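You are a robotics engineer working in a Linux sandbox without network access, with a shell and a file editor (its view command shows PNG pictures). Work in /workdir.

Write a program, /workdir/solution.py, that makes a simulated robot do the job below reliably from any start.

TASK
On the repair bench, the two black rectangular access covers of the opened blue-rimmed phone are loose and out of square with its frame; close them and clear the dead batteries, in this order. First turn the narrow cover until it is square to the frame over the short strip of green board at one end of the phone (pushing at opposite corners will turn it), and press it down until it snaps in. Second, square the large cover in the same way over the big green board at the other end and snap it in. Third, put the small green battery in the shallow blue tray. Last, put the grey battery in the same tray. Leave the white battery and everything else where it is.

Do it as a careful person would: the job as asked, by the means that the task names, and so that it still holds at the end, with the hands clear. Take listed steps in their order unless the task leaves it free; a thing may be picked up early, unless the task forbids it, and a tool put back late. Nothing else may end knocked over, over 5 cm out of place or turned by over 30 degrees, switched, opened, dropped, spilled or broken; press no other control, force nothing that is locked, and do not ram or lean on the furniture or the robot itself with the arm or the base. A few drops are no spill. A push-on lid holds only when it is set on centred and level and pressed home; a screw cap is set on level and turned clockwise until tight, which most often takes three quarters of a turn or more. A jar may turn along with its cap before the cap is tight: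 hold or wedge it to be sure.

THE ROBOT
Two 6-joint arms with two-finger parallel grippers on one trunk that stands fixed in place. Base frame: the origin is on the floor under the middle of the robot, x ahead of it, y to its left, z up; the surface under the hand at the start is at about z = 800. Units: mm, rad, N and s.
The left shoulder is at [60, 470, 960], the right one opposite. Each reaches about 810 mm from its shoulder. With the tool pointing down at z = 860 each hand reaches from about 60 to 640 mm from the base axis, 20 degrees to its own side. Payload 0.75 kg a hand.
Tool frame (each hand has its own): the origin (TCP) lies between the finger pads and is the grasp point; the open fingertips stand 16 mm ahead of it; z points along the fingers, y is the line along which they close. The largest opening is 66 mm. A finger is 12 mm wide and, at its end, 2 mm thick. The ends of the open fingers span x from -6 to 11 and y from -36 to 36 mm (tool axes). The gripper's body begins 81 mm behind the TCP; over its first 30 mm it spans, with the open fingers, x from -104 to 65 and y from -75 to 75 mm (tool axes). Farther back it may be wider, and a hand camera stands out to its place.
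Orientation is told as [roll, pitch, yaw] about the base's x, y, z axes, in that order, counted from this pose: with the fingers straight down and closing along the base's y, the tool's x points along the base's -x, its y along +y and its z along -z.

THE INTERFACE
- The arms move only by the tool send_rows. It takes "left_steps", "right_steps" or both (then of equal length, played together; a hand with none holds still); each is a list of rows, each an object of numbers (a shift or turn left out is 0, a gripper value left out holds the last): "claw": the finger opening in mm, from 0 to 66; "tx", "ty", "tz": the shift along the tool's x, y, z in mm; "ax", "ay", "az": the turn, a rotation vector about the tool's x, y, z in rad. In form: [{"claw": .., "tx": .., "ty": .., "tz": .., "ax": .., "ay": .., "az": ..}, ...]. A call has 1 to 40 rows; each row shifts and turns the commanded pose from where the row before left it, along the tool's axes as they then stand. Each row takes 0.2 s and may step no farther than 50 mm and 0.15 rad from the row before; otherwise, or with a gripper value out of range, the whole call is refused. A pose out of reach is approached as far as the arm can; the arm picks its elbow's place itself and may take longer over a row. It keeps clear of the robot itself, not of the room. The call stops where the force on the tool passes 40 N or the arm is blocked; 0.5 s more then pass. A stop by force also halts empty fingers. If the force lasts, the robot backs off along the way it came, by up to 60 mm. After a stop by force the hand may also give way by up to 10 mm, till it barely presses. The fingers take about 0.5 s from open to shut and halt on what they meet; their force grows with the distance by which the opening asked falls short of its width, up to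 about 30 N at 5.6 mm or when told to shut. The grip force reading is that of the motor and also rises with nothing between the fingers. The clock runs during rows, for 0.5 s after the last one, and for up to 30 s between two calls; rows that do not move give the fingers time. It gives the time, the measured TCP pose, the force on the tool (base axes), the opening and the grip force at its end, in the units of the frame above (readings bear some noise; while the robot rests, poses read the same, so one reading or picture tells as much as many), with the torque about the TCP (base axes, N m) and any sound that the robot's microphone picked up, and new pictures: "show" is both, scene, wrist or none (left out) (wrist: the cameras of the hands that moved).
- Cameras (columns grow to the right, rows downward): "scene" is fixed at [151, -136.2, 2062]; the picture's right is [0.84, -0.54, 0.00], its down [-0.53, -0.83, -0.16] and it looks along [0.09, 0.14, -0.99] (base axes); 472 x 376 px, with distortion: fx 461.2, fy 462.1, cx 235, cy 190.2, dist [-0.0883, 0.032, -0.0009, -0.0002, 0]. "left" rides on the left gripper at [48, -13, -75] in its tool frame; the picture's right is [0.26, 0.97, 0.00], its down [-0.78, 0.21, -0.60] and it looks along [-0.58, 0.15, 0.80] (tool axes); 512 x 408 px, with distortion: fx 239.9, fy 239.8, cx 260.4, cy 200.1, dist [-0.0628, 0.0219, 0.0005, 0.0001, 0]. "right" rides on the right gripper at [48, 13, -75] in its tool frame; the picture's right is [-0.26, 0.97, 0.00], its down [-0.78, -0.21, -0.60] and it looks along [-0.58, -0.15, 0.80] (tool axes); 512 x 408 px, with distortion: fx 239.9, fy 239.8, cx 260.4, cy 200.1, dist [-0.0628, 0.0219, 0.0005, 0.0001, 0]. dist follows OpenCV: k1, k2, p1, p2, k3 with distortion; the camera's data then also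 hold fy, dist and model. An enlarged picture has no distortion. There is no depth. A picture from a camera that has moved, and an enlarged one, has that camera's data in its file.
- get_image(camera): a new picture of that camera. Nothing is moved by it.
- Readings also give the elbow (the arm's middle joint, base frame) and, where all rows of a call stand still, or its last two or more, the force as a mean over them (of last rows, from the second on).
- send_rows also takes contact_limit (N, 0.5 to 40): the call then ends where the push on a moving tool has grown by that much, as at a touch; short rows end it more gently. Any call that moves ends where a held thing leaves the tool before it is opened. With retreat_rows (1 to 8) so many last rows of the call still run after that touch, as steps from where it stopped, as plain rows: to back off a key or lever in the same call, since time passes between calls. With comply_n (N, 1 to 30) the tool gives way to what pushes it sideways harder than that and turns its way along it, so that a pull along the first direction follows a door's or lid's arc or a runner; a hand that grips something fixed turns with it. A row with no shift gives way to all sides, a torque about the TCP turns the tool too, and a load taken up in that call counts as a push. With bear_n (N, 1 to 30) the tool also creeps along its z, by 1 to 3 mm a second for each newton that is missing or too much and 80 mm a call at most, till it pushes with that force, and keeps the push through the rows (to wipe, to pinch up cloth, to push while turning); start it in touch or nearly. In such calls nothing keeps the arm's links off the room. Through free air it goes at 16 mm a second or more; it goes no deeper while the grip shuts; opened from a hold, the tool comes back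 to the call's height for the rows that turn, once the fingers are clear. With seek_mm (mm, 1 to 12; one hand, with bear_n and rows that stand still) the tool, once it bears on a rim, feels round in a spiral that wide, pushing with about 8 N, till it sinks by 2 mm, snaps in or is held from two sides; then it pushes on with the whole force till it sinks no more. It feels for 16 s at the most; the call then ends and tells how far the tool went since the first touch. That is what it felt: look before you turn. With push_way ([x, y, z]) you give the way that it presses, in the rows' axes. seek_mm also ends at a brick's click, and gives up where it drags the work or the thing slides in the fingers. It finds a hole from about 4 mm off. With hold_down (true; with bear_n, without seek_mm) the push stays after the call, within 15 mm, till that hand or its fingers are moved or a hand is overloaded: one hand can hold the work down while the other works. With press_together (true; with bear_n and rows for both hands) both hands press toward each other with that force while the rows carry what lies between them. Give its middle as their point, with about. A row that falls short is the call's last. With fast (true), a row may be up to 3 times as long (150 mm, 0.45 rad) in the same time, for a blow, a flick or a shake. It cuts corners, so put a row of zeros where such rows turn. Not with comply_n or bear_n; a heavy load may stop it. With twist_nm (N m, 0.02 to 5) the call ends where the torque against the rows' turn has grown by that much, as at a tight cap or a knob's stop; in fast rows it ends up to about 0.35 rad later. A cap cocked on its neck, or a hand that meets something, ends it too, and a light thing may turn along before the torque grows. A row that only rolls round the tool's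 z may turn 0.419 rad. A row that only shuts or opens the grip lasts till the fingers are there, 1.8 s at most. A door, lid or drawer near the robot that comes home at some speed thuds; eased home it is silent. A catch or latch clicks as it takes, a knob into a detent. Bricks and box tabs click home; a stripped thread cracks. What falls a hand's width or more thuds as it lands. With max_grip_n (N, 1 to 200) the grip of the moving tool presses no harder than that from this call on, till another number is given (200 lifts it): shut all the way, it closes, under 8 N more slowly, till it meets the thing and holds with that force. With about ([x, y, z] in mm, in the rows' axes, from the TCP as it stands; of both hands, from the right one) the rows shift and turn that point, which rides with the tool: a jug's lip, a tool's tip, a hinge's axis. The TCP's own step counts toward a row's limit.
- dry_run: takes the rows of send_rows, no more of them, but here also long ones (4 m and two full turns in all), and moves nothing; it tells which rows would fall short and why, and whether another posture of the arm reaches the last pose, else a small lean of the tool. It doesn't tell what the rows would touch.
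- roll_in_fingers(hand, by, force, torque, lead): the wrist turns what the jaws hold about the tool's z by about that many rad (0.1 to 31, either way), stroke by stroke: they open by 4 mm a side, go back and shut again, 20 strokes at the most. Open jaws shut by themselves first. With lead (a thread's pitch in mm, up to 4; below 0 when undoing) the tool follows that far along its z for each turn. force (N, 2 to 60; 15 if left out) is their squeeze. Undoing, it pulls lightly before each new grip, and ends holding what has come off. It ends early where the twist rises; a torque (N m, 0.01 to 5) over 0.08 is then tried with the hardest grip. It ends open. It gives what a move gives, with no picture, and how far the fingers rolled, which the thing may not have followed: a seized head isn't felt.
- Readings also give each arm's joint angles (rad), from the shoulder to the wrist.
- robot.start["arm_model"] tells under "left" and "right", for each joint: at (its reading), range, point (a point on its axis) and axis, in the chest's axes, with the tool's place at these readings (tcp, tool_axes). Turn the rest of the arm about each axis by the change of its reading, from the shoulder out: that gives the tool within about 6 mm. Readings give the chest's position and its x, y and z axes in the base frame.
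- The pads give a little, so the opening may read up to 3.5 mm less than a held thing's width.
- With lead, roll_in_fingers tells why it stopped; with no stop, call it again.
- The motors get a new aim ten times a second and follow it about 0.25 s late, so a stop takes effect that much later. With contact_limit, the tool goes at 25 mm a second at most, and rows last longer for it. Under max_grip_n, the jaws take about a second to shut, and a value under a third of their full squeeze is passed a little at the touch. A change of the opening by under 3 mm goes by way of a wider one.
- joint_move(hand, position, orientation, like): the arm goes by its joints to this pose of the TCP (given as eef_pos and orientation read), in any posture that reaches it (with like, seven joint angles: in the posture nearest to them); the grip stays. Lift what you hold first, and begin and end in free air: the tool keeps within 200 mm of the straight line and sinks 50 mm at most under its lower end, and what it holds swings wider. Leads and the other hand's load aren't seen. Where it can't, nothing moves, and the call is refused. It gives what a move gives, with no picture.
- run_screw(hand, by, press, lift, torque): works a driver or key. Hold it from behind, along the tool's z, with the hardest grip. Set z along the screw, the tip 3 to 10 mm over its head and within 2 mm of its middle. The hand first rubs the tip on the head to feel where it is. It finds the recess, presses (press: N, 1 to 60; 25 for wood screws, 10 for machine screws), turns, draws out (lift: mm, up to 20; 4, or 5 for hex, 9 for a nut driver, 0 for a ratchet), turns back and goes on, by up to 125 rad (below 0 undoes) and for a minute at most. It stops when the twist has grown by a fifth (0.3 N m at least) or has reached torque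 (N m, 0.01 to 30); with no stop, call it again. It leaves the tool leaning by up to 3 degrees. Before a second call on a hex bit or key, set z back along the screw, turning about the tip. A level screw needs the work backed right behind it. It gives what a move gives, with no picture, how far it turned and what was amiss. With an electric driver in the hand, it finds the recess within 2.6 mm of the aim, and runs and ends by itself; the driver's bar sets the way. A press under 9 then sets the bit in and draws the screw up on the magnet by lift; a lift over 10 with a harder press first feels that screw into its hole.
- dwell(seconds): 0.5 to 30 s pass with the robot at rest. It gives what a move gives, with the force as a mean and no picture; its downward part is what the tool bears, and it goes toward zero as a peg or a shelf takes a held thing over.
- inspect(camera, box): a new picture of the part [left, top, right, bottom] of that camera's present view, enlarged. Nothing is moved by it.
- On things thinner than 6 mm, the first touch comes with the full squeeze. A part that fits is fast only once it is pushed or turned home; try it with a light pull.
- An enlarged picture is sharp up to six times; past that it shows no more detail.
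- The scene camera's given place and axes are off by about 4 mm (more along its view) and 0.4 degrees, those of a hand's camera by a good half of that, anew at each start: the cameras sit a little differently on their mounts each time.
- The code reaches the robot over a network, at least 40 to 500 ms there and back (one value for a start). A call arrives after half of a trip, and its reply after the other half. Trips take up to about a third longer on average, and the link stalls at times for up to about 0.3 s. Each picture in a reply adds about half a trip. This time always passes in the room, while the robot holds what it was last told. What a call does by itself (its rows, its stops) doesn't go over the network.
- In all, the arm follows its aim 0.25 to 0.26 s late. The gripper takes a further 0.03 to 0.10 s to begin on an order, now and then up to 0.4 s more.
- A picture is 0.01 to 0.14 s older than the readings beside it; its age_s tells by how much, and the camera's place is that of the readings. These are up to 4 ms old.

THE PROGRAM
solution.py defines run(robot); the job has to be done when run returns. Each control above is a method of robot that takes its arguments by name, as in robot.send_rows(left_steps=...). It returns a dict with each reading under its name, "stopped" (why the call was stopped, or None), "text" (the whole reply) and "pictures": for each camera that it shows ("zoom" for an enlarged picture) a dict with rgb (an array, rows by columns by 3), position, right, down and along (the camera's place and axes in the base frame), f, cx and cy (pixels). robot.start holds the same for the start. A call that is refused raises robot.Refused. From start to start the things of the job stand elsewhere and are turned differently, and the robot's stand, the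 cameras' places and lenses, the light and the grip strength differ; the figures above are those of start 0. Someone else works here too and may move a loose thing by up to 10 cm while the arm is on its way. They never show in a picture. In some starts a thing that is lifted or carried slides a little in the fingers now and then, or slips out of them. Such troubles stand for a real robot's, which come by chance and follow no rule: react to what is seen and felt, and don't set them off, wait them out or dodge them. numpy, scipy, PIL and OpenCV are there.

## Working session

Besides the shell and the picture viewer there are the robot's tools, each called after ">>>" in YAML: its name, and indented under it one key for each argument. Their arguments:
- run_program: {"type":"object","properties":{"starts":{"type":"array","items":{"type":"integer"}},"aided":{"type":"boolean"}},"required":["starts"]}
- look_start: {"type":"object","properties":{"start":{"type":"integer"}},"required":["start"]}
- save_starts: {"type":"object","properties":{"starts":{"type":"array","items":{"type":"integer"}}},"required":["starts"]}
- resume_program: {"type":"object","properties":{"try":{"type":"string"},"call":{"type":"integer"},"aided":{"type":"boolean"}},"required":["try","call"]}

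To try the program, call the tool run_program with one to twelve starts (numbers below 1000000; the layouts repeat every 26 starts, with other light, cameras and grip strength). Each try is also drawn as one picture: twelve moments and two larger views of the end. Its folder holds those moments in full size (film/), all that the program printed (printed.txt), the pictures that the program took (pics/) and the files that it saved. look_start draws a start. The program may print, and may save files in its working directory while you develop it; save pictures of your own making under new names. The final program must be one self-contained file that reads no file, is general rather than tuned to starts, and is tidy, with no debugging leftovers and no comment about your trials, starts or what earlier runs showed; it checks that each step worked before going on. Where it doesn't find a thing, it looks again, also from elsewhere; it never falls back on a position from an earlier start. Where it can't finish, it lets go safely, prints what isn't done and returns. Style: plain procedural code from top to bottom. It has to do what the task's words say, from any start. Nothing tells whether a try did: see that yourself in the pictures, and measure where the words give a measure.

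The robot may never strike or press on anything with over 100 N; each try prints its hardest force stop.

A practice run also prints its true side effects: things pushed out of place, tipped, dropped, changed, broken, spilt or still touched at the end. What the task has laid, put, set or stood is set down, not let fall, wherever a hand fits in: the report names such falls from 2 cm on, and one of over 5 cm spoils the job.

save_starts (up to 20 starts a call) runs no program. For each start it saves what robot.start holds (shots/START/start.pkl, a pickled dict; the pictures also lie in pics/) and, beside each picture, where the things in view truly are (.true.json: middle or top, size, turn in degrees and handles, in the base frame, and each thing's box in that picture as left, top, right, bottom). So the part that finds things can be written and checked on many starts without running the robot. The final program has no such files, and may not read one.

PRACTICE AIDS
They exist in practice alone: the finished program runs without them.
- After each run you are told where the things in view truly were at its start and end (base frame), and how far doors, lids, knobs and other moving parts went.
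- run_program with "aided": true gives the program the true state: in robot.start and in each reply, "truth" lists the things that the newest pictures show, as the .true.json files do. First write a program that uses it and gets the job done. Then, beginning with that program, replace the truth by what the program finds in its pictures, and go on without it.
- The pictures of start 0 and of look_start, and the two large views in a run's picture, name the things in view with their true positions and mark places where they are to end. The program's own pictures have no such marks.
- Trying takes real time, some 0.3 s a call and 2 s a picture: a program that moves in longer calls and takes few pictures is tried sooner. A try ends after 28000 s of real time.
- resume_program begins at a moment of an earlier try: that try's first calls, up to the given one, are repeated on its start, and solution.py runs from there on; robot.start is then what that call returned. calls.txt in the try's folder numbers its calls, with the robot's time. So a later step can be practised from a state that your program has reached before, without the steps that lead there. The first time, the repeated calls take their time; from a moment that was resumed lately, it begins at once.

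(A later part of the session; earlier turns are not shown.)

```bash
cd /workdir && cat src/50_look.py src/60_handle.py
```

```text
def credible(result):
    """The less of a thing is shown, the better that part has to match."""
    return result["match"] > max(0.62, 0.92 - 0.6 * result["shown"]) and result["shown"] > 0.14 and result["colour"] < 0.55


def best_fit(view, thing, guesses, doubt, camera_doubt, reaches):
    results = [fit(view, thing, guess, doubt, camera_doubt, reaches) for guess in guesses]
    return max(filter(credible, results), key=merit, default=None)


def sure(result, match):
    return result is not None and result["match"] > match


def telling(result):
    """Whether a fit is good and full enough to tell the camera's height and tilt by itself."""
    return sure(result, 0.88) and result["shown"] > 0.4


def better(near, far, margin=0.1):
    """A fit near the expected place gives way only to a clearly better one elsewhere."""
    return far if far and (not near or merit(far) > merit(near) + margin) else near


def both_ways(guesses):
    return guesses + [guess @ HALF_TURN for guess in guesses]


def find_anywhere(view, thing, middle, radius, camera_doubt, reaches):
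    """The best fit of a thing that lies on the bench within `radius` of `middle`, or None."""
    guesses = search(view, thing, at_height(levelled(middle), BENCH), radius, 90, 2.0, 5)
    return best_fit(view, thing, both_ways(guesses), LEVEL, camera_doubt, reaches)


def find_level(view, thing, camera_doubt):
    """The fit of a thing on the bench, near its last place or farther off; it also corrects the camera's pose."""
    last = at_height(levelled(thing["pose"]), BENCH)
    found = best_fit(view, thing, [last], LEVEL, camera_doubt, WIDE_SWEEP)
    if not sure(found, 0.93):
        found = better(found, best_fit(view, thing, search(view, thing, last, 22, 12, 1.5, 3), LEVEL, camera_doubt, SWEEP), 0.03)
    for up in (-5, 5):
        if not telling(found):
            other = dict(view, pose=raised(view["pose"], up), pivot=view["pivot"] + [0, 0, up])
            free = best_fit(other, thing, search(other, thing, last, 22, 12, 1.5, 2), LEVEL, HAND_CAMERA, SWEEP)
            found = better(found, free if telling(free) or not found and sure(free, 0.75) else None, 0.03)
    if not sure(found, 0.8):
        far = find_anywhere(view, thing, last, 130, camera_doubt, WIDE_SWEEP)
        found = better(found, far if sure(far, 0.8) and far["shown"] > 0.55 else None)
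    return found


def lying_flat(thing, pose, base):
    """The pose of a thing if it lay flat at that place: inside its base, on the base's rim or on the bench."""
    within, half = inverse(base["pose"]) @ pose, base["size"][:2] / 2
    if np.all(np.abs(corners(thing, within, 2)[:, :2]) < half - 1):
        return at_height(levelled(pose), BENCH + thing["bed"])
    return at_height(levelled(pose), BENCH + base["size"][2] * np.all(np.abs(within[:2, 3]) < half))


def find_loose(view, thing, base):
    """The fit of a thing that is held, or that lies in or on its base in any way."""
    found = None
    if thing["pose"] is not None:
        guesses = [guess for up in (0, -3.5, 3.5) for guess in search(view, thing, raised(thing["pose"], up), 8, 10, 0.8)]
        found = best_fit(view, thing, guesses, LOOSE, FIXED, NARROW_SWEEP)
    if not thing["hand"] and not sure(found, 0.8):
        guesses = [guess for up in (2, 7) for guess in search(view, thing, raised(base["pose"], up), 120, 180, 1.3, 3)]
        found = better(found, best_fit(view, thing, both_ways(guesses), LOOSE, FIXED, SWEEP))
    if not found:
        return None
    # Height and tilt are hard to see: unless the picture clearly differs, they are taken as expected.
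    expected = thing["pose"] if thing["hand"] else lying_flat(thing, found["pose"], base)
    off = inverse(expected) @ found["pose"]
    if abs(off[2, 3] - 0.5) < 3 and tilt_of(off) < 0.08:
        return best_fit(view, thing, [expected @ at_height(levelled(off), 0)], LEVEL, FIXED, NARROW_SWEEP) or found
    return found


# ---------------------------------------------------------------- looking

LOOK_HEIGHT = 60.0  # of the fingertips over the bench


def measure_tips(arm, picture):
    """Find the open fingertips in a hand camera's picture: this fixes where they are for that camera."""
    edges = [stroke(finger, 1.0) for edge in FINGER_EDGES for finger in both_fingers(edge, arm["width"])]
    fingers, view = make_thing("fingers", (0, 0, 0), edges), plain_view(picture)
    guesses = [arm["read"] @ TIP @ frame(shift) for shift in np.vstack([np.zeros(3), 3 * np.eye(3), -3 * np.eye(3)])]
    best = best_fit(view, fingers, guesses, [4, 4, 4, 0.1, 0.1, 0.1], FIXED, WIDE_SWEEP)
    if best:
        arm["tip"] = inverse(arm["read"]) @ best["pose"]


def hand_picture(arm):
    return arm["robot"].get_image(camera=arm["side"])["pictures"][arm["side"]]


def hand_view(arm):
    tips, view = true_pose(arm), plain_view(hand_picture(arm))
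    view.update(pose=tips @ inverse(arm["read"] @ arm["tip"]) @ view["pose"], pivot=tips[:3, 3])
    return hiding(view, [apply(tips, finger) for hull in FINGER_HULLS for finger in both_fingers(hull, arm["width"])])


def scene_view(robot):
    """An enlarged picture of the bench within the hands' reach."""
    camera = robot.start["pictures"]["scene"]
    area = apply(MIDDLE, [(x, y, 0) for x in (-230, 230) for y in (-340, 360)])
    pixels = project(camera, apply(inverse(camera_pose(camera)), area))
    box = np.r_[np.maximum(pixels.min(axis=0), 0), np.minimum(pixels.max(axis=0), camera["rgb"].shape[1::-1])]
    return plain_view(robot.inspect(camera="scene", box=[int(value) for value in box])["pictures"]["zoom"])


def is_over(thing, base, margin=0.0):
    return np.all(np.abs(apply(inverse(base["pose"]), thing["pose"][:3, 3])[:2]) < base["size"][:2] / 2 + margin)


def rides_on(thing, base):
    """Whether a thing has to be looked for together with its base: unless it lies flat on the bench, it has."""
    if thing["hand"] or thing["pose"] is None:
        return True
    return is_over(thing, base, 45.0 if thing["pose"][2, 3] > BENCH + 1 else 0.0)


def see(arm, things, thing):
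    """Measure a thing from where the hand is, with the phone or tray that it is on or over. False if it isn't seen.

    What lies on the bench gives the camera's true height and tilt, and so the arm's error,
    which changes only as the arm's posture does.
    """
    view, base, riders = hand_view(arm), thing, []
    if thing["base"] and rides_on(thing, things[thing["base"]]):
        base = things[thing["base"]]
        riders = [other for other in things.values() if other["base"] == thing["base"] and rides_on(other, base)]
    if thing["hand"]:
        thing["pose"] = true_pose(arm) @ thing["in hand"]
    known = [rider for rider in riders if rider["pose"] is not None]
    doubt = HAND_CAMERA * min(1.0, 0.1 + 0.5 * np.abs(arm["angles"] - arm["seen at"])[:5].max())
    found = find_level(hiding(view, [corners(rider, rider["pose"], 0.0 if rider["hand"] else 1.5) for rider in known]), base, doubt)
    if not found:
        return False
    if telling(found):
        arm["seen at"] = arm["angles"]
    tips = found["camera"] @ inverse(view["pose"]) @ true_pose(arm)
    note_error(arm, tips)
    for rider in known:
        rider["pose"] = tips @ rider["in hand"] if rider["hand"] else found["pose"] @ inverse(base["pose"]) @ rider["pose"]
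    base["pose"], view["pose"] = found["pose"], found["camera"]
    for rider in riders:
        if rider is thing or rider["pose"] is None:
            found = find_loose(view, rider, base)
            if found:
                rider["pose"] = found["pose"]
            elif rider is thing:
                return False
    if thing["hand"]:
        thing["in hand"] = inverse(tips) @ thing["pose"]
    return True


def must_see(arm, things, thing):
    if not see(arm, things, thing):
        raise RuntimeError(f"lost sight of the {thing['name']}")


def withdraw(arm, height=LOOK_HEIGHT):
    """Lift the hand to this height over the bench, at first straight up, and only then open it."""
    now = true_pose(arm)
    if now[2, 3] < BENCH + 25:
        move(arm, raised(now, 18))
    if now[2, 3] < BENCH + height - 15:
        move(arm, within_reach(arm, at_height(now, BENCH + height)), speed=120, claw=WIDE)


def park(arm):
    """Take the hand out of the way and out of the fixed camera's view of the bench."""
    place = np.array([340.0, np.copysign(420.0, arm["shoulder"][1]), BENCH + 220])
    if np.linalg.norm(true_pose(arm)[:3, 3] - place) > 40:
        withdraw(arm)
        move(arm, pointing_down(place, 0.0), speed=200, claw=WIDE)


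def clear_way(arms, arm):
    for other in arms:
        if other is not arm:
            park(other)


def survey(arms, things, arm=None):
    """Look over the whole bench with the fixed camera, or with this arm's."""
    clear_way(arms, arm)
    if arm:
        withdraw(arm)
        move(arm, pointing_down([380.0, np.copysign(110.0, arm["shoulder"][1]), BENCH + 230], 0.0), speed=200, claw=WIDE)
    view = hand_view(arm) if arm else scene_view(arms[0]["robot"])
    for key in ("phone", "tray", "green", "grey"):
        found = find_anywhere(view, things[key], MIDDLE, 380, HAND_CAMERA if arm else SCENE_CAMERA, SWEEP if arm else NARROW_SWEEP)
        if found:
            things[key]["pose"] = found["pose"]
    things["narrow"]["pose"] = things["large"]["pose"] = None


def hover(arms, pose, height):
    """Bring the nearer hand over this pose, square to it; returns its arm."""
    arm = min(arms, key=lambda arm: bearing(arm, pose[:3, 3])[0])
    clear_way(arms, arm)
    outward = bearing(arm, pose[:3, 3])[1]
    yaw = outward + wrap(2 * (yaw_of(pose) - outward)) / 2
    withdraw(arm)
    move(arm, within_reach(arm, pointing_down(np.r_[pose[:2, 3], BENCH + height], yaw)), speed=160, claw=WIDE)
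    return arm


def look_over(arms, things, thing):
    """Find a thing from above; if it isn't where it was, or its base is unknown, search with each camera in turn."""
    base = things[thing["base"]]
    for round_, looker in enumerate([None, None, *arms]):
        if round_ > 0:
            survey(arms, things, looker)
        if base["pose"] is not None:
            for height in (LOOK_HEIGHT, 2.2 * LOOK_HEIGHT):
                if see(hover(arms, (base if thing["pose"] is None else thing)["pose"], height), things, thing):
                    return
    raise RuntimeError(f"cannot find the {thing['name']} or the {base['name']}")


# ---------------------------------------------------------------- handling things

LEANS = np.arange(-4, 6) * 0.12  # of the fingers: leaning brings the wrist nearer to the shoulder
CARRY_HEIGHT = 22.0  # of a carried thing over the bench: just clear of the tray's rim
HOVER = 6.2  # of the fingertips over a place while they line up with it: this keeps them off the phone's rim


def gap(thing, pose, other):
    """How far apart the thing's corners are at these two poses, seen from above."""
    return np.linalg.norm((corners(thing, pose) - corners(thing, other))[:, :2], axis=1).max()


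def settled(pose):
    """A measured pose without a tilt that is too small to be real."""
    return levelled(pose) if tilt_of(pose) < 0.06 else pose


def grip_width(thing):
    return np.abs(about_z(thing["grip"])[:, 1]) @ thing["size"]


def in_the_way(things, thing):
    """The neighbour of a thing that an open finger would come down on, if there is one."""
    out = grip_width(thing) / 2 + 4
    fingers = apply(thing["pose"] @ frame([0, 0, 0], about_z(thing["grip"])), [(x, y, 0) for x in (-6, 6) for y in (-out, out)])
    for other in things.values():
        if other is not thing and "seat" not in other and other["pose"] is not None and not is_over(thing, other):
            if np.all(np.abs(apply(inverse(other["pose"]), fingers)) < other["size"] * [0.5, 0.5, 1] + [5, 5, -1], axis=1).any():
                return other
    return None


def easiest_carry(arms, things, thing, spots):
    """The best arm, grasp (in the thing's frame) and spot (in its base's), and the arm's stretch at both ends."""
    base, plans = things[thing["base"]], []
    for arm, yaw, lean, spot in itertools.product(arms, (0, np.pi), LEANS, spots):
        grasp = pointing_down([0, 0, 0.5 + 7.5 * abs(np.sin(lean))], thing["grip"] + yaw, lean)
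        ends = [levelled(thing["pose"]) @ grasp, base["pose"] @ spot @ grasp]
        postures = [posture(arm, within_reach(arm, end)) for end in ends]
        if all(angles is not None for angles in postures):
            stretches = np.array([stretch(arm, reading_for(arm, end)) for end in ends])
            cost = 6 * abs(lean) + 0.4 * (lean < 0) + 0.3 * abs(postures[0][5] - postures[1][5]) + max(0, stretches.max() - 555) / 10
            # The camera looks a little sideways, and has to see past a held cover to the phone's end.
            cost += 1.5 * ("seat" in thing and (spot @ grasp)[1, 1] * spot[1, 3] * arm["shoulder"][1] > 0)
            plans.append((cost + 50 * (stretches.max() > WORK_REACH), arm, grasp, spot, stretches))
    if not plans:
        raise RuntimeError(f"no way to take the {thing['name']}")
    return min(plans, key=lambda plan: plan[0])[1:]


def slide(arms, things, thing, shift):
    """Slide a thing over the bench with the fingertips resting on it."""
    arm = hover(arms, thing["pose"], LOOK_HEIGHT)
    must_see(arm, things, thing)
    place = apply(thing["pose"], thing["floor"])
    distance, outward = bearing(arm, place)
    tips = pointing_down(place, outward, -0.4 if distance + max(0, shift @ about_z(outward)[:, 0]) > 555 else 0.0)
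    move(arm, raised(tips, 20), speed=80, claw=22)
    move(arm, raised(tips, -4), speed=25)
    move(arm, raised(frame(shift) @ tips, -4), speed=25)
    withdraw(arm)
    for other in things.values():
        if other["pose"] is not None and other["base"] and things[other["base"]] is thing and is_over(other, thing):
            other["pose"] = frame(shift) @ other["pose"]
    thing["pose"] = frame(shift) @ thing["pose"]
    must_see(arm, things, thing)
    thing["slid"] = thing["slid"] + (apply(thing["pose"], thing["floor"]) - place) * [1, 1, 0]


def prepare(arms, things, thing, spots):
    """Find a thing and the way to carry it, first sliding it clear of a neighbour and drawing nearer what is out of reach."""
    base = things[thing["base"]]
    for _ in range(4):
        neighbour = in_the_way(things, thing)
        arm, grasp, spot, stretches = easiest_carry(arms, things, thing, spots)
        if neighbour:
            away = (thing["pose"] - neighbour["pose"])[:3, 3] * [1, 1, 0]
            slide(arms, things, thing, 25 * away / np.linalg.norm(away))
        elif stretches.max() > WORK_REACH:
            far = thing if stretches[0] > stretches[1] and not is_over(thing, base) else base
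            inward = -about_z(bearing(arm, far["pose"][:3, 3])[1])[:, 0]
            slide(arms, things, far, inward * min(45.0, stretches.max() - WORK_REACH + 16))
        else:
            clear_way(arms, arm)
            return arm, grasp, spot
        look_over(arms, things, thing)
    raise RuntimeError(f"cannot get at the {thing['name']}")


def come_over(arm, things, thing, grasp):
    """Bring the open fingers close over a thing, looking on the way; returns the fingertips' pose on it."""
    withdraw(arm)
    for height, speed in ((45, 160), (14, 50)):
        planned = thing["pose"]
        move(arm, raised(settled(planned) @ grasp, height), speed=speed, claw=WIDE)
        must_see(arm, things, thing)
        if gap(thing, thing["pose"], planned) > 25:
            raise RuntimeError(f"the {thing['name']} has moved")
    return settled(thing["pose"]) @ grasp


def check_hold(arm, thing, width):
    if abs(arm["width"] + 1 - width) > 4.5:
        raise RuntimeError(f"the {thing['name']} is not in the fingers")


def pick_up(arm, things, thing, grasp):
    tips, width, snaps = come_over(arm, things, thing, grasp), grip_width(thing), arm["snaps"]
    set_fingers(arm, width + 8)
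    arrive(arm, tips, 1.2, 0.7, tries=4)
    thing["hand"], thing["in hand"] = arm["side"], inverse(grasp)
    set_fingers(arm, 0)
    check_hold(arm, thing, width)
    if arm["snaps"] > snaps:
        raise RuntimeError(f"the {thing['name']} snapped in as it was gripped")
    thing["in hand"] = frame([0, 0, true_pose(arm)[2, 3] - tips[2, 3]]) @ inverse(grasp)
    move(arm, at_height(true_pose(arm), max(BENCH + CARRY_HEIGHT, tips[2, 3] + 10)), speed=25)
    check_hold(arm, thing, width)


def release(arm, thing):
    thing["pose"], thing["hand"] = true_pose(arm) @ thing["in hand"], None
    set_fingers(arm, arm["width"] + 6)
    withdraw(arm)


def line_up(arm, things, thing, spot, tolerance):
    """Carry the held thing to just over a spot on its base, until it is seen to be there."""
    base, width = things[thing["base"]], arm["width"] + 1
    for attempt in range(10):
        target = base["pose"] @ spot
        tips = raised(target, HOVER - 2) @ inverse(thing["in hand"])
        tips[2, 3] = max(tips[2, 3], target[2, 3] + HOVER + 5 * abs(tips[2, 0]))
        near = attempt > 0 and gap(thing, thing["pose"], target) < 8
        if near:
            arrive(arm, tips, 0.75 * tolerance, 1.6 * tolerance)
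        else:
            over = raised(tips, BENCH + CARRY_HEIGHT - target[2, 3] - HOVER)
            move(arm, at_height(true_pose(arm), over[2, 3]), over, speed=80)
        check_hold(arm, thing, width)
        must_see(arm, things, thing)
        slack, height = tolerance * (1 + attempt / 20), true_pose(arm)[2, 3] - tips[2, 3]
        if near and gap(thing, thing["pose"], base["pose"] @ spot) < slack and -2 * slack < height < 3 * slack:
            return


def let_go(arms, things):
    """Set down whatever is still held, right where it is, and lift the hands."""
    for arm in arms:
        for thing in things.values():
            if thing["hand"] == arm["side"]:
                now = true_pose(arm)
                if arm["width"] > 2 and now[2, 3] > BENCH + 9:
                    move(arm, at_height(now, BENCH + 7), speed=25)
                release(arm, thing)
                thing["pose"] = at_height(levelled(thing["pose"]), BENCH + 3)
        withdraw(arm)
        if arm["stopped"]:
            recover_command(arm)
```

```bash
cd /workdir && cat src/70_job.py dev/h.py
```

```text
# ---------------------------------------------------------------- the job


def seat_gap(things, cover):
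    return gap(cover, cover["pose"], things["phone"]["pose"] @ cover["seat"])


def snapped(arms):
    return sum(arm["snaps"] for arm in arms) > 0


def in_frame(things, cover):
    """Whether a cover lies near its seat and inside the phone's walls; till it has been pressed, roughly so will do."""
    box = corners(cover, inverse(things["phone"]["pose"]) @ cover["pose"], 0.5 if cover["presses"] else 1.3)
    return seat_gap(things, cover) < 12 and np.all(np.abs(box[:, :2]) < things["phone"]["size"][:2] / 2 - 1.6)


def lay_in(arm, things, cover, grasp):
    """Lift a cover, turn it square to the frame and let it down into its seat."""
    over_rim = BENCH + things["phone"]["size"][2] + 0.5 - cover["pose"][2, 3]
    cover["presses"] = 0
    pick_up(arm, things, cover, raised(grasp, max(0.0, over_rim) if over_rim < 2 or seat_gap(things, cover) < 8 else 0.0))
    line_up(arm, things, cover, cover["seat"], 0.6)
    release(arm, cover)
    cover["pose"] = at_height(cover["pose"], BENCH + cover["bed"])


def push_home(arm, things, cover, grasp):
    """Set the shut fingers down behind a cover and open them: that pushes it square against the frame's end."""
    seat, way = things["phone"]["pose"] @ cover["seat"], np.sign(cover["seat"][1, 3])
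    behind = np.min(way * corners(cover, inverse(seat) @ cover["pose"])[:, 1]) - 7
    tips = seat @ frame([0, way * behind, 1.1]) @ grasp
    move(arm, raised(tips, 12), claw=0)
    arrive(arm, tips, 1.5, 0.7)
    reach = -cover["size"][1] / 2 - way * (inverse(seat) @ true_pose(arm))[1, 3]
    set_fingers(arm, 2 * (reach - 2.7))
    withdraw(arm)


def press_in(arms, arm, cover, grasp):
    """Press on the middle of a cover, harder each time, until it snaps."""
    cover["presses"] += 1
    set_fingers(arm, 5)
    arrive(arm, raised(settled(cover["pose"]) @ grasp, cover["size"][2]), 1.5, 1.5, tries=3)
    for force in (6, 12, 20):
        bear_down(arm, force)
        if snapped(arms):
            break
    withdraw(arm)


def close_cover(arms, things, cover):
    """Lay a cover square into its seat and press it until it is heard to snap."""
    look_over(arms, things, cover)
    if not snapped(arms):
        arm, grasp, _ = prepare(arms, things, cover, [cover["seat"]])
        if cover["presses"] > 1 or not in_frame(things, cover):
            lay_in(arm, things, cover, grasp)
        come_over(arm, things, cover, grasp)
        if not in_frame(things, cover):
            raise RuntimeError(f"the {cover['name']} does not lie in the frame")
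        if cover["presses"] or seat_gap(things, cover) > 1.6:
            push_home(arm, things, cover, grasp)
            come_over(arm, things, cover, grasp)
        press_in(arms, arm, cover, grasp)
        must_see(arm, things, cover)
    if not snapped(arms) or seat_gap(things, cover) > 4:
        raise RuntimeError(f"the {cover['name']} has not snapped in")


def slide_back(arms, things, thing):
    """Return a thing that was drawn nearer to where it lay."""
    for _ in range(2):
        if np.linalg.norm(thing["slid"]) > 32:
            slide(arms, things, thing, -thing["slid"])


def in_tray(things, battery):
    """Whether a battery lies inside the tray and does not lean on its rim."""
    box = corners(battery, inverse(things["tray"]["pose"]) @ battery["pose"])
    highest = 12.0 if tilt_of(battery["pose"]) < 0.05 else 10.5
    return np.all(np.abs(box[:, :2]) < things["tray"]["size"][:2] / 2) and box[::2, 2].max() < highest


def tray_spots(things, battery):
    """The places for a battery at the ends of the tray: those beside the other battery, or else those on it."""
    spots = [frame([0, side * y, battery["bed"]], about_z(quarters * np.pi / 2)) for side in (-1, 1) for y, quarters in battery["slots"]]
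    other = things["grey" if battery is things["green"] else "green"]
    if other["pose"] is None or not is_over(other, things["tray"]):
        return spots
    taken = corners(other, inverse(things["tray"]["pose"]) @ other["pose"])[:, 1]
    spans = [corners(battery, spot)[:, 1] for spot in spots]
    room = [max(taken.min() - span.max(), span.min() - taken.max()) for span in spans]
    if max(room) > 2:
        return [spot for spot, free in zip(spots, room) if free > 2]
    return [raised(spot, other["size"][2]) for spot, free in zip(spots, room) if free > max(room) - 6]


def put_in_tray(arms, things, battery):
    look_over(arms, things, battery)
    if not in_tray(things, battery):
        arm, grasp, spot = prepare(arms, things, battery, tray_spots(things, battery))
        pick_up(arm, things, battery, grasp)
        line_up(arm, things, battery, spot, 1.5)
        lowest = min(true_pose(arm)[2, 3], battery["pose"][2, 3])
        move(arm, raised(true_pose(arm), BENCH + spot[2, 3] + 1 - lowest), speed=15)
        release(arm, battery)
        must_see(arm, things, battery)
        if not in_tray(things, battery):
            raise RuntimeError(f"the {battery['name']} does not lie in the tray")


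def clear_hands(arms, things, _):
    clear_way(arms, None)


def attempt(arms, things, step, key, times):
    """Do a step, starting it afresh after each setback. False if it could not be done."""
    for arm in arms:
        arm["snaps"] = 0
    for _ in range(times):
        try:
            let_go(arms, things)
            step(arms, things, things.get(key))
            return True
        except (RuntimeError, arms[0]["robot"].Refused) as trouble:
            print(f"Setback: {trouble}.")
    return False


def run(robot):
    arms, things = [make_arm(robot, side) for side in ("right", "left")], make_things()
    for arm in arms:
        measure_tips(arm, robot.start["pictures"][arm["side"]])
    steps = [(close_cover, "narrow"), (close_cover, "large"), (put_in_tray, "green"), (put_in_tray, "grey")]
    while steps and attempt(arms, things, *steps[0], times=8):
        steps.pop(0)
    for key in ("phone", "tray"):
        attempt(arms, things, slide_back, key, times=2)
    attempt(arms, things, clear_hands, None, times=3)
    print("Not done: " + ", ".join(things[key]["name"] for _, key in steps) if steps else "All done.")

# ---- dev harness
import pickle,time
np.set_printoptions(suppress=True,linewidth=200,precision=2)
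KEY={'phone':'blue opened phone','narrow':'speaker cover','large':'board cover','green':'old green battery','grey':'worn grey battery','tray':'shallow blue tray'}
LOG=open('log.txt','w'); REC=[]; SEEN=[]; G={}
def note(*a): print(*a,file=LOG,flush=True)
def sh(p): return None if p is None else np.r_[p[:3,3],np.degrees(Rotation.from_matrix(p[:3,:3]).as_euler('xyz'))].round(1)
def sht(p): return sh(p@frame([0,0,0],DOWN))
class Spy:
    def __init__(s,r): s.r=r; s.start=r.start; s.Refused=r.Refused; s.last=r.start; s.n=0; s.t=0
    def __getattr__(s,n):
        def f(**k):
            rep=getattr(s.r,n)(**k); s.last=rep; s.n+=1; s.t=rep.get('time_s',s.t)
            REC.append((n,k,{a:b for a,b in rep.items() if a!='pictures'}))
            if rep.get('stopped'): note('   STOP',s.n,rep['stopped'])
            if rep.get('heard'): note('   HEARD',s.n,rep['heard'])
            return rep
        return f
def spy_on(name,after=None,before=None):
    old=globals()[name]
    def new(*a,**k):
        if before: before(*a,**k)
        try: r=old(*a,**k)
        except RuntimeError as e:
            if name in ('close_cover','put_in_tray'): note('!! SETBACK',G['robot'].n,e)
            raise
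        if after: after(r,*a,**k)
        return r
    new.__name__=name; globals()[name]=new
def res(r): return '-' if not r else '%.2f/%.2f/%.2f'%(r['match'],r['shown'],r['colour'])
Q=[]
spy_on('find_level',lambda r,v,t,*a:Q.append(t['name'][:5]+' '+res(r)))
spy_on('find_loose',lambda r,v,t,b:Q.append(t['name'][:5]+' '+res(r)))
spy_on('find_anywhere',lambda r,v,t,*a:Q.append('(any '+t['name'][:5]+' '+res(r)+')'))
def _before_see(arm,things,thing):
    G['pre']=pickle.dumps(({k:v for k,v in arm.items() if k!='robot'},{k:{a:b for a,b in t.items() if a in('pose','hand','in hand')} for k,t in things.items()},thing['name']))
def _see(r,arm,things,thing):
    SEEN.append((G['robot'].n,G['pre']))
    b=things[thing['base']] if thing['base'] else None
    rel=sh(thing['pose'])
    if b and thing['pose'] is not None and rides_on(thing,b): rel='rel %s base %s'%(sh(inverse(b['pose']@thing.get('seat',np.eye(4)))@thing['pose']),sh(b['pose'])[[0,1,5]])
    note(' ',G['robot'].n,arm['side'][0],'H' if thing['hand'] else '', 'z%.1f'%true_pose(arm)[2,3],' '.join(Q),rel,'err',np.r_[(true_pose(arm)-arm['read']@arm['tip'])[2,3],np.degrees(turn_of(arm['spin']))[:2]].round(1),'' if r else 'NOT SEEN'); Q.clear()
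spy_on('see',_see,_before_see)
spy_on('survey',lambda r,arms,things,arm=None:(note('survey',G['robot'].n,' '.join(Q),[sh(t['pose'])[[0,1,5]] for t in things.values() if t['pose'] is not None]),Q.clear()))
spy_on('easiest_carry',lambda r,*a:note('plan',r[0]['side'],sht(r[1])[3:],sh(r[2])[[1,5]],r[3].round()))
spy_on('measure_tips',lambda r,arm,p:note('tips',arm['side'],sh(arm['tip'])[:3]))
for _n in ('close_cover','put_in_tray'): spy_on(_n,None,lambda arms,things,t:note('==',t['name'],G['robot'].n,'t',G['robot'].t))
spy_on('slide',None,lambda arms,things,t,s:note('slide',t['name'],s))
spy_on('push_home',None,lambda *a:note('   push home',G['robot'].n))
spy_on('recover_command',None,lambda *a:note('   recover',G['robot'].n))
spy_on('bear_down',None,lambda arm,f:note('   press',f,G['robot'].n))
spy_on('check_hold',None,lambda arm,t,w:abs(arm['width']+1-w)>1.5 and note('   width',arm['width'],w))
def _arr(r,arm,goal,*a,**k): note('   arrive x%d'%(G['robot'].n-G['n0']),(true_pose(arm)[:3,3]-goal[:3,3]).round(1),'z%.1f'%goal[2,3])
spy_on('arrive',_arr,lambda *a,**k:G.update(n0=G['robot'].n))
_run=run
def run(robot):
    G['robot']=Spy(robot); t=time.process_time()
    try: _run(G['robot'])
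    finally:
        note('END calls',G['robot'].n,'t',G['robot'].t,'cpu',round(time.process_time()-t)); pickle.dump(REC,open('rec.pkl','wb')); pickle.dump(SEEN,open('seen.pkl','wb'))
```

```bash
cd /workdir && cat src/30_camera.py src/35_edges.py src/40_things.py src/45_fit.py; ls; ls dev; cat dev/lg
```

```text
# ---------------------------------------------------------------- pictures


def camera_pose(picture):
    axes = np.array([picture["right"], picture["down"], picture["along"]], float).T
    return frame(picture["position"], turn(turn_of(axes)))


def project(picture, points):
    """Pixels of points given in the camera's own frame."""
    ray = points[..., :2] / np.maximum(points[..., 2:], 1.0)
    x, y = ray[..., 0], ray[..., 1]
    if picture.get("dist") is not None:
        k1, k2, p1, p2, k3 = picture["dist"]
        r = np.minimum(x * x + y * y, 3.0)
        gain = 1 + r * (k1 + r * (k2 + r * k3))
        x, y = (x * gain + 2 * p1 * x * y + p2 * (r + 2 * x * x),
                y * gain + 2 * p2 * x * y + p1 * (r + 2 * y * y))
    return np.stack([picture["f"] * x + picture["cx"], picture.get("fy", picture["f"]) * y + picture["cy"]], -1)


def sample(image, pixels):
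    """The image's values at a two-dimensional array of pixels."""
    pixels = np.clip(pixels, -1e4, 1e4).astype(np.float32)
    return cv2.remap(image, pixels[..., 0], pixels[..., 1], cv2.INTER_LINEAR, borderMode=cv2.BORDER_REPLICATE)


def plain_view(picture):
    """A view is a picture with its camera's pose, the point about which that may be turned, and a mask."""
    return {"picture": picture, "pose": camera_pose(picture), "pivot": MIDDLE[:3, 3],
            "hidden": np.zeros(picture["rgb"].shape[:2], np.uint8)}


def hiding(view, bodies):
    """The view with all masked that lies behind these sets of points."""
    mask = np.zeros_like(view["hidden"])
    for points in bodies:
        pixels = np.clip(project(view["picture"], apply(inverse(view["pose"]), points)), -3000, 3000)
        cv2.fillConvexPoly(mask, cv2.convexHull(np.round(pixels).astype(np.int32)), 255)
    return dict(view, hidden=view["hidden"] | cv2.dilate(mask, np.ones((5, 5), np.uint8)))


def in_view(view, points):
    """Which of a two-dimensional array of points (camera frame) can be seen."""
    pixels = project(view["picture"], points)
    inside = np.all((pixels > 3) & (pixels < np.array(view["hidden"].shape[::-1]) - 4), axis=-1)
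    return inside & (points[..., 2] > 20) & (sample(view["hidden"], pixels) == 0)


# ---------------------------------------------------------------- edge models
# A model is a table of edge points: x, y, z, the edge's direction (3 columns; the brighter side is on
# its right in a picture), the height of the wall under it and the radius to which that is rounded off.


def outline(x, y, z, length, width, radius, wall=0.0, bulge=0.0, bright=False, pitch=1.5):
    """Edge points of a rounded rectangle; `bright` if it is lighter than what is around it."""
    rows = []
    halves = np.array([length, width]) / 2
    for k in range(4):
        normal, along = about_z(k * np.pi / 2)[:2, 0], about_z(k * np.pi / 2)[:2, 1]
        out, span = halves[k % 2], halves[1 - k % 2] - radius
        count = int(2 * span / pitch)
        for s in ((np.arange(count) + 0.5) / max(count, 1) * 2 - 1) * span:
            rows.append(np.r_[normal * out + along * s, normal])
        count = int(radius * np.pi / 2 / pitch + 0.5)
        for a in (np.arange(count) + 0.5) / max(count, 1) * np.pi / 2:
            ray = normal * np.cos(a) + along * np.sin(a)
            rows.append(np.r_[normal * (out - radius) + along * span + ray * radius, ray])
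    rows = np.array(rows)
    ones = np.ones((len(rows), 1))
    way = rows[:, [3, 2]] * ([1, -1] if bright else [-1, 1])
    return np.hstack([rows[:, :2] + [x, y], z * ones, way, 0 * ones, wall * ones, bulge * ones])


def stroke(corners, pitch=1.5):
    """Edge points along a line through `corners`."""
    rows = []
    for start, end in zip(corners[:-1], corners[1:]):
        way = np.subtract(end, start)
        length = np.linalg.norm(way)
        for s in np.arange(pitch, length - pitch / 2, pitch):
            rows.append(np.r_[start + way * s / length, way / length, 0.0, 0.0])
    return np.array(rows)


def shades(picture, thing):
    """Two grey pictures: one that shows a thing's outline with the shadows taken out, and one for the marks on it."""
    red, green, blue = cv2.split(cv2.GaussianBlur(picture["rgb"].astype(np.float32), (0, 0), 0.7))
    if thing["name"] == "phone":
        return 20 + (70 + 0.3 * red) * np.clip(0.9 - 1.3 * np.log((blue + 8) / (red + 8)), 0, 1), red
    bluish = np.clip(np.log((blue + 8) / (np.maximum(red, green) + 8)) / 0.35 - 0.2, 0, 1)
    if thing["name"] == "tray":
        return 40 + (65 + 0.3 * green) * (1 - bluish), red
    return blue + (220 - blue) * bluish if thing["base"] == "tray" else red, red


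def edge_points(picture, seen, model):
    """Points (camera frame), pixels and pixel normals of a model whose pose in the camera is `seen`."""
    outward = model[:, [4, 3, 5]] * [1, -1, 0]
    sight = model[:, :3] - inverse(seen)[:3, 3]
    slant = np.arctan2(np.sum(sight * outward, axis=1), -sight[:, 2])
    points = model[:, :3] + outward * (model[:, 7] * (np.cos(slant) - 1))[:, None]
    points[:, 2] += model[:, 7] * np.sin(slant) - model[:, 6] * (slant < 0)
    points = apply(seen, points)
    pixels = project(picture, points)
    way = project(picture, points + 0.1 * model[:, 3:6] @ seen[:3, :3].T) - pixels
    return points, pixels, way[:, ::-1] * [-1, 1] / np.maximum(np.linalg.norm(way, axis=1, keepdims=True), 1e-9)


def edge_offsets(image, pixels, normals, reach):
    """For each pixel, how far along its normal the nearest clear edge lies, and how clear it is (0 to 1)."""
    steps = np.arange(-np.ceil(reach) - 1.5, np.ceil(reach) + 1.6, 0.5)
    line = pixels[:, None] + steps[None, :, None] * normals[:, None]
    side = normals[:, None, ::-1] * [1, -1]
    profile = sum(sample(image, line + s * side) for s in (-1.2, 0.0, 1.2)) / 3
    slope = profile[:, 4:] - profile[:, :-4]
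    steps = steps[2:-2]
    contrast = slope / (profile[:, 4:] + profile[:, :-4] + 40)
    peak = (slope[:, 1:-1] >= slope[:, :-2]) & (slope[:, 1:-1] > slope[:, 2:])
    score = peak * np.clip(contrast[:, 1:-1], 0, 0.25) * np.exp(-0.5 * (steps[1:-1] / reach) ** 2)
    row, best = np.arange(len(pixels)), score.argmax(axis=1) + 1
    before, top, after = (slope[row, best + k] for k in (-1, 0, 1))
    offset = steps[best] + 0.25 * np.clip((after - before) / np.maximum(2 * top - before - after, 1e-6), -1, 1)
    return offset, np.clip((contrast[row, best] - 0.025) / 0.06, 0, 1) * (score[row, best - 1] > 0)


# ---------------------------------------------------------------- the things of the job (mm)

BENCH = 800.0
MIDDLE = frame([400.0, 40.0, BENCH])  # of the part of the bench that the hands reach

# One finger, with y counted outward from its face: its outline as the camera sees it, and two hulls.
FINGER_EDGES = [[(-18.3, 3.7, -36.8), (-4.75, 0, 0), (4.75, 0, 0)], [(4.75, 2.77, 0), (11.0, 17.0, -31.8)]]
FINGER_HULLS = [
    [(-5, 0, 0), (5, 0, 0), (5, 3, 0), (-30, 5, -66), (16, 0, -56), (16, 28, -56), (-30, 40, -66)],
    [(16, 0, -56), (16, 28, -56), (24, 0, -62), (24, 34, -62), (24, 0, -80), (24, 60, -80), (-30, 5, -75), (-30, 60, -75)],
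]

# Colours, as the logarithms of green over red and of blue over red.
GREY, GREEN, BLUE, YELLOW, ORANGE = (0, -0.08), (0.22, 0), (0.35, 0.74), (-0.16, -0.65), (-0.32, -0.55)


def eye(x, y, z, radius=1.7):
    return outline(x, y, z, 2 * radius, 2 * radius, radius, bright=True, pitch=min(1.5, 0.75 * radius))


def plate(x, y, z, length, width):
    return outline(x, y, z, length, width, 0, bright=True)


def patch(x, y, z, length, width, colour):
    xs, ys = np.meshgrid(np.linspace(-0.5, 0.5, 7) * length + x, np.linspace(-0.5, 0.5, 7) * width + y)
    return np.stack([xs, ys, np.full_like(xs, z)], -1), colour


def make_thing(name, size, edges, patches=(), **more):
    """A thing's frame has its origin in the middle of its underside."""
    return {"name": name, "size": np.array(size), "model": np.vstack(edges), "patches": patches, "grip": 0.0,
            "floor": [0, 0, size[2]], "base": None, "pose": None, "hand": None, "slid": np.zeros(3), **more}


def make_battery(name, width, length, colour, **more):
    edges = [outline(0, 0, 4.4, width, length, 1.5, wall=4.0), plate(0.197 * width, -0.308 * length, 4.6, 0.4 * width, 0.158 * length)]
    patches = [patch(0, 0, 4.6, 0.8 * width, 0.6 * length, colour), patch(0, 0.445 * length, 4.6, 0.8 * width, 2, YELLOW)]
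    return make_thing(name, (width, length, 4.6), edges, patches, base="tray", bed=3.7, **more)


def make_things():
    rim = outline(0, 0, 4.6, 74, 157, 9, wall=1.4, bulge=2.4, pitch=2.0)
    buttons = (rim[:, 0] > 36) & ((np.abs(rim[:, 1] - 6) < 5.5) | (np.abs(rim[:, 1] - 32.5) < 12))
    rim[buttons, 0] += 0.4
    phone = make_thing(
        "phone", (74, 157, 7),
        [rim, stroke([(29.35, -52, 5.65), (29.35, 17, 5.65)]),
         eye(-7.4, -23.95, 2.7, 1.1), eye(13.3, -29.0, 2.7, 0.95), eye(-24.75, 6.05, 2.7, 0.95), eye(-2.45, -37.6, 2.7, 0.95)],
        [patch(0, -5, 2.7, 40, 60, GREY), patch(31.5, -18, 5.6, 2, 56, ORANGE)], floor=[0, -5, 2.7])
    narrow = make_thing(
        "narrow cover", (69, 20.6, 3.7),
        [plate(3.0, 2.97, 4.0, 31.5, 6.55), plate(-21.0, 6.5, 4.05, 8.65, 3.15), plate(12.3, -5.4, 3.9, 8.05, 1.8),
         eye(-28.0, -3, 3.8), eye(28.0, -3, 3.8)],
        base="phone", bed=3.6, seat=frame([0, -66.0, 3.6]), presses=0)
    large = make_thing(
        "large cover", (69, 58, 3.7),
        [plate(17.0, 7.85, 3.8, 15.55, 29.55), plate(-19.5, -7.15, 3.6, 13.3, 20.35), plate(16.9, -14.15, 3.8, 8.65, 3.1),
         eye(-0.05, -1.05, 3.95, 4.6), eye(-0.05, -11.15, 3.95, 4.6), eye(-28.9, 20.95, 3.4), eye(28.9, -25.3, 3.4)],
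        base="phone", bed=3.6, seat=frame([0, 47.2, 3.6]), presses=0)
    green = make_battery("green battery", 44, 60, GREEN, slots=[(38.5, 1), (38.5, -1)])
    grey = make_battery("grey battery", 61, 73, GREY, slots=[(23.5, 0), (23.5, 2), (22, 1), (22, -1)], grip=np.pi / 2)
    tray = make_thing(
        "tray", (115, 135, 13), [outline(0, 0, 12.5, 115, 135, 7, wall=10, bulge=0.5, pitch=2.5)],
        [patch(-45, 0, 2, 6, 110, BLUE), patch(45, 0, 2, 6, 110, BLUE)], floor=[0, 0, 3.7])
    return {"phone": phone, "narrow": narrow, "large": large, "green": green, "grey": grey, "tray": tray}


def corners(thing, pose, inset=0.0):
    """The corners of a thing's box at this pose."""
    size = thing["size"] - [2 * inset, 2 * inset, 0]
    return apply(pose, np.array([(x, y, z) for x in (-0.5, 0.5) for y in (-0.5, 0.5) for z in (0, 1)]) * size)


def both_fingers(points, width):
    points = np.array(points, float) + [0, width / 2, 0]
    return points * [1, -1, 1], points[::-1]


# ---------------------------------------------------------------- finding things in a view

# Doubts: how far a pose may be off, as three shifts (mm) and three turns (degrees) in base axes.
FIXED = [0.001] * 6
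LEVEL = [10, 10, 0.01, 0.01, 0.01, 6]
LOOSE = [5, 5, 4, 6, 6, 6]
HAND_CAMERA = np.array([0.01, 0.01, 5, 3, 3, 0.01])
SCENE_CAMERA = [0.01, 0.01, 5, 0.2, 0.2, 0.01]
# Sweeps: how far off an edge is looked for, round by round (pixels).
NARROW_SWEEP = (3.5, 3, 2.5, 2, 1.5, 1.5)
SWEEP = (7, 5, 4, 3, 2, 2, 1.5)
WIDE_SWEEP = (12, 9) + SWEEP
GLARE = 0.25  # how far bright areas may spread over their edges (pixels)
HALF_TURN = frame([0, 0, 0], about_z(np.pi))


def nudged(pose, change, pivot):
    """`pose` turned about `pivot` and shifted, both in base axes."""
    spin = turn(change[3:])
    return frame(spin @ (pose[:3, 3] - pivot) + pivot + change[:3], spin @ pose[:3, :3])


def colour_error(view, thing, seen):
    """How far the colours of a thing's patches are from the right ones; a hidden patch counts as middling."""
    errors = []
    for points, colour in thing["patches"]:
        points = apply(seen, points)
        rgb = np.log(sample(view["picture"]["rgb"], project(view["picture"], points))[in_view(view, points)] + 5.0)
        shades = np.outer(np.linspace(0.8, 2, 7), colour)
        errors.append(np.linalg.norm(np.median(rgb[:, 1:] - rgb[:, :1], axis=0) - shades, axis=1).min() if len(rgb) > 12 else 0.25)
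    return max(errors, default=0.0)


def fit(view, thing, guess, doubt, camera_doubt, reaches):
    """Adjust a thing's pose, and the camera's, until its model lies on edges at most `reaches` pixels away.

    Tells the share of the model that is "shown", and the share of that which the picture bears out ("match").
    """
    picture = view["picture"]
    images, walled = shades(picture, thing), thing["model"][:, 6] > 0
    doubts = np.r_[camera_doubt[:3], np.radians(camera_doubt[3:]), doubt[:3], np.radians(doubt[3:]), GLARE]
    camera, pose, change = view["pose"], guess, np.zeros(13)
    for reach in reaches:
        points, pixels, normals = edge_points(picture, inverse(camera) @ pose, thing["model"])
        visible = in_view(view, points[None])[0]
        offset, clear = np.where(walled, *(edge_offsets(image, pixels + change[12] * normals, normals, reach) for image in images))
        pull = np.stack([np.sum((project(picture, points + axis / 100) - pixels) * normals, 1) * 100 for axis in camera[:3, :3]], 1)
        points = apply(camera, points)
        slope = np.column_stack([-pull, np.cross(pull, points - view["pivot"]),
                                 pull, np.cross(points - guess[:3, 3], pull), np.ones(len(pull))])
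        step = np.zeros(13)
        for scale in (reach, reach / 2, reach / 3, reach / 3):
            robust = slope.T * clear * visible / reach ** 2 / (1 + ((offset - slope @ step) / scale) ** 2) ** 2
            step = np.linalg.solve(robust @ slope + np.diag(doubts ** -2), robust @ offset - change / doubts ** 2)
        change += step
        camera, pose = nudged(view["pose"], change[:6], view["pivot"]), nudged(guess, change[6:12], guess[:3, 3])
    match = np.sum(visible & (clear > 0.3) & (np.abs(offset) < 0.7 * reach)) / max(visible.sum(), 12)
    return {"camera": camera, "pose": pose, "shown": visible.mean(), "match": match,
            "colour": colour_error(view, thing, inverse(camera) @ pose)}


def merit(result):
    return result["match"] + 0.5 * result["shown"] - 0.5 * max(0.0, result["colour"] - 0.25)


def search(view, thing, guess, radius, degrees, cell, count=1):
    """The likeliest poses of a thing in the plane of `guess`, at most this far from it, best first."""
    picture, model = view["picture"], thing["model"]
    model = model[::max(1, len(model) // 90)]
    inner, edge = int(radius / cell), int(np.hypot(model[:, 0], model[:, 1]).max() / cell) + 2
    ticks = np.arange(-inner - edge, inner + edge + 1) * cell
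    grid = np.stack(np.broadcast_arrays(ticks[None, :], ticks[:, None], np.median(model[:, 2])), -1)
    points = apply(inverse(view["pose"]) @ guess, grid)
    plan = cv2.GaussianBlur(np.log(sample(shades(picture, thing)[0], project(picture, points)) + 20), (0, 0), 0.6)
    along_y, along_x = np.gradient(plan)
    strength, known = np.hypot(along_x, along_y), in_view(view, points)
    maps = []
    for angle in np.arange(24) * np.pi / 12:
        agree = (along_x * np.cos(angle) + along_y * np.sin(angle)) / (strength + 1e-6)
        score = np.clip(agree * 5 - 4, 0, 1) * np.clip(strength / 0.07, 0, 1)
        score = cv2.GaussianBlur(cv2.dilate(score.astype(np.float32), np.ones((2, 2), np.uint8)), (0, 0), 0.8)
        maps.append(np.where(known, score, 0.3).astype(np.float32))
    side, steps = 2 * inner + 1, int(np.radians(degrees) * edge / 1.5)
    yaws = np.arange(-steps, steps + 1) * 1.5 / edge
    scores = np.zeros((len(yaws), side, side), np.float32)
    for total, yaw in zip(scores, yaws):
        cells = np.ceil(model[:, :2] @ about_z(yaw)[:2, :2].T / cell).astype(int) + edge
        ways = np.round((np.arctan2(-model[:, 3], model[:, 4]) + yaw) * 12 / np.pi).astype(int) % 24
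        for (column, row), way in zip(cells, ways):
            total += maps[way][row:row + side, column:column + side]
    best, best_yaw, poses = scores.max(axis=0), scores.argmax(axis=0), []
    while len(poses) < count and best.max() > 0:
        row, column = np.unravel_index(best.argmax(), best.shape)
        poses.append(guess @ frame([(column - inner) * cell, (row - inner) * cell, 0], about_z(yaws[best_yaw[row, column]])))
        cv2.circle(best, (int(column), int(row)), 8, -1, -1)
    return poses


__pycache__
dev
pics
runs
shots
solution.py
src
src_old2
src_old3
start0
AE.pkl
BA.pkl
COV.pkl
D.pkl
PV.pkl
S0.pkl
V.pkl
a1.py
a2.py
ba.py
ba2.py
d1.py
drop.py
e1.py
e2.py
e3.py
e4.py
e5.py
e6.py
e7.py
ed.py
f1.py
f2.py
f3.py
f4.py
g.pkl
h.py
k1.py
k2.py
k3.py
last
left0.png
lg
lib0.py
list.py
m.png
m2.png
mk
mont.py
mos2.7.pkl
mos5.65.pkl
none.py
o1.py
o2.py
o3.py
p1.py
p2.py
p3.py
p4.py
p5.py
p6.py
p7.py
p8.py
r1.py
reg.py
right0.png
rp.py
scene0.png
seq.py
smoke.py
sv.py
t1.py
t2.py
t3.py
tr.py
u.py
v1.py
v2.py
v3.py
v4.py
w1.py
w10.py
w11.py
w12.py
w2.py
w3.py
w4.py
w5.py
w6.py
w7.py
w8.py
w9.py
x.py
x1.py
x2.py
x3.py
x4.py
x5.py
x6.py
x7.py
#!/bin/bash
# usage: lg start [from_call to_call] -> newest log of that start
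cat $(ls -d /workdir/runs/*_start$1 | tail -1)/log.txt | sed 's/  */ /g; s/\. / /g; s/\.\]/]/g; s/\[ /[/g; s/array//g; s/\.,/,/g; s/ -0 / 0 /g; s/ -0 / 0 /g; s/ 0 0 0 / 0 /; s/\/1\.00\//\/1\//g; s/stopped in row/row/; s/; the commanded.*//' | awk -v a=${2:-0} -v b=${3:-9999} '$1 ~ /^[0-9]+$/ {n=$1} n>=a && n<=b' | cut -c1-${W:-140} | sed ${E:-'s/.err.\[.*//'} | grep -v '^ STOP'
```

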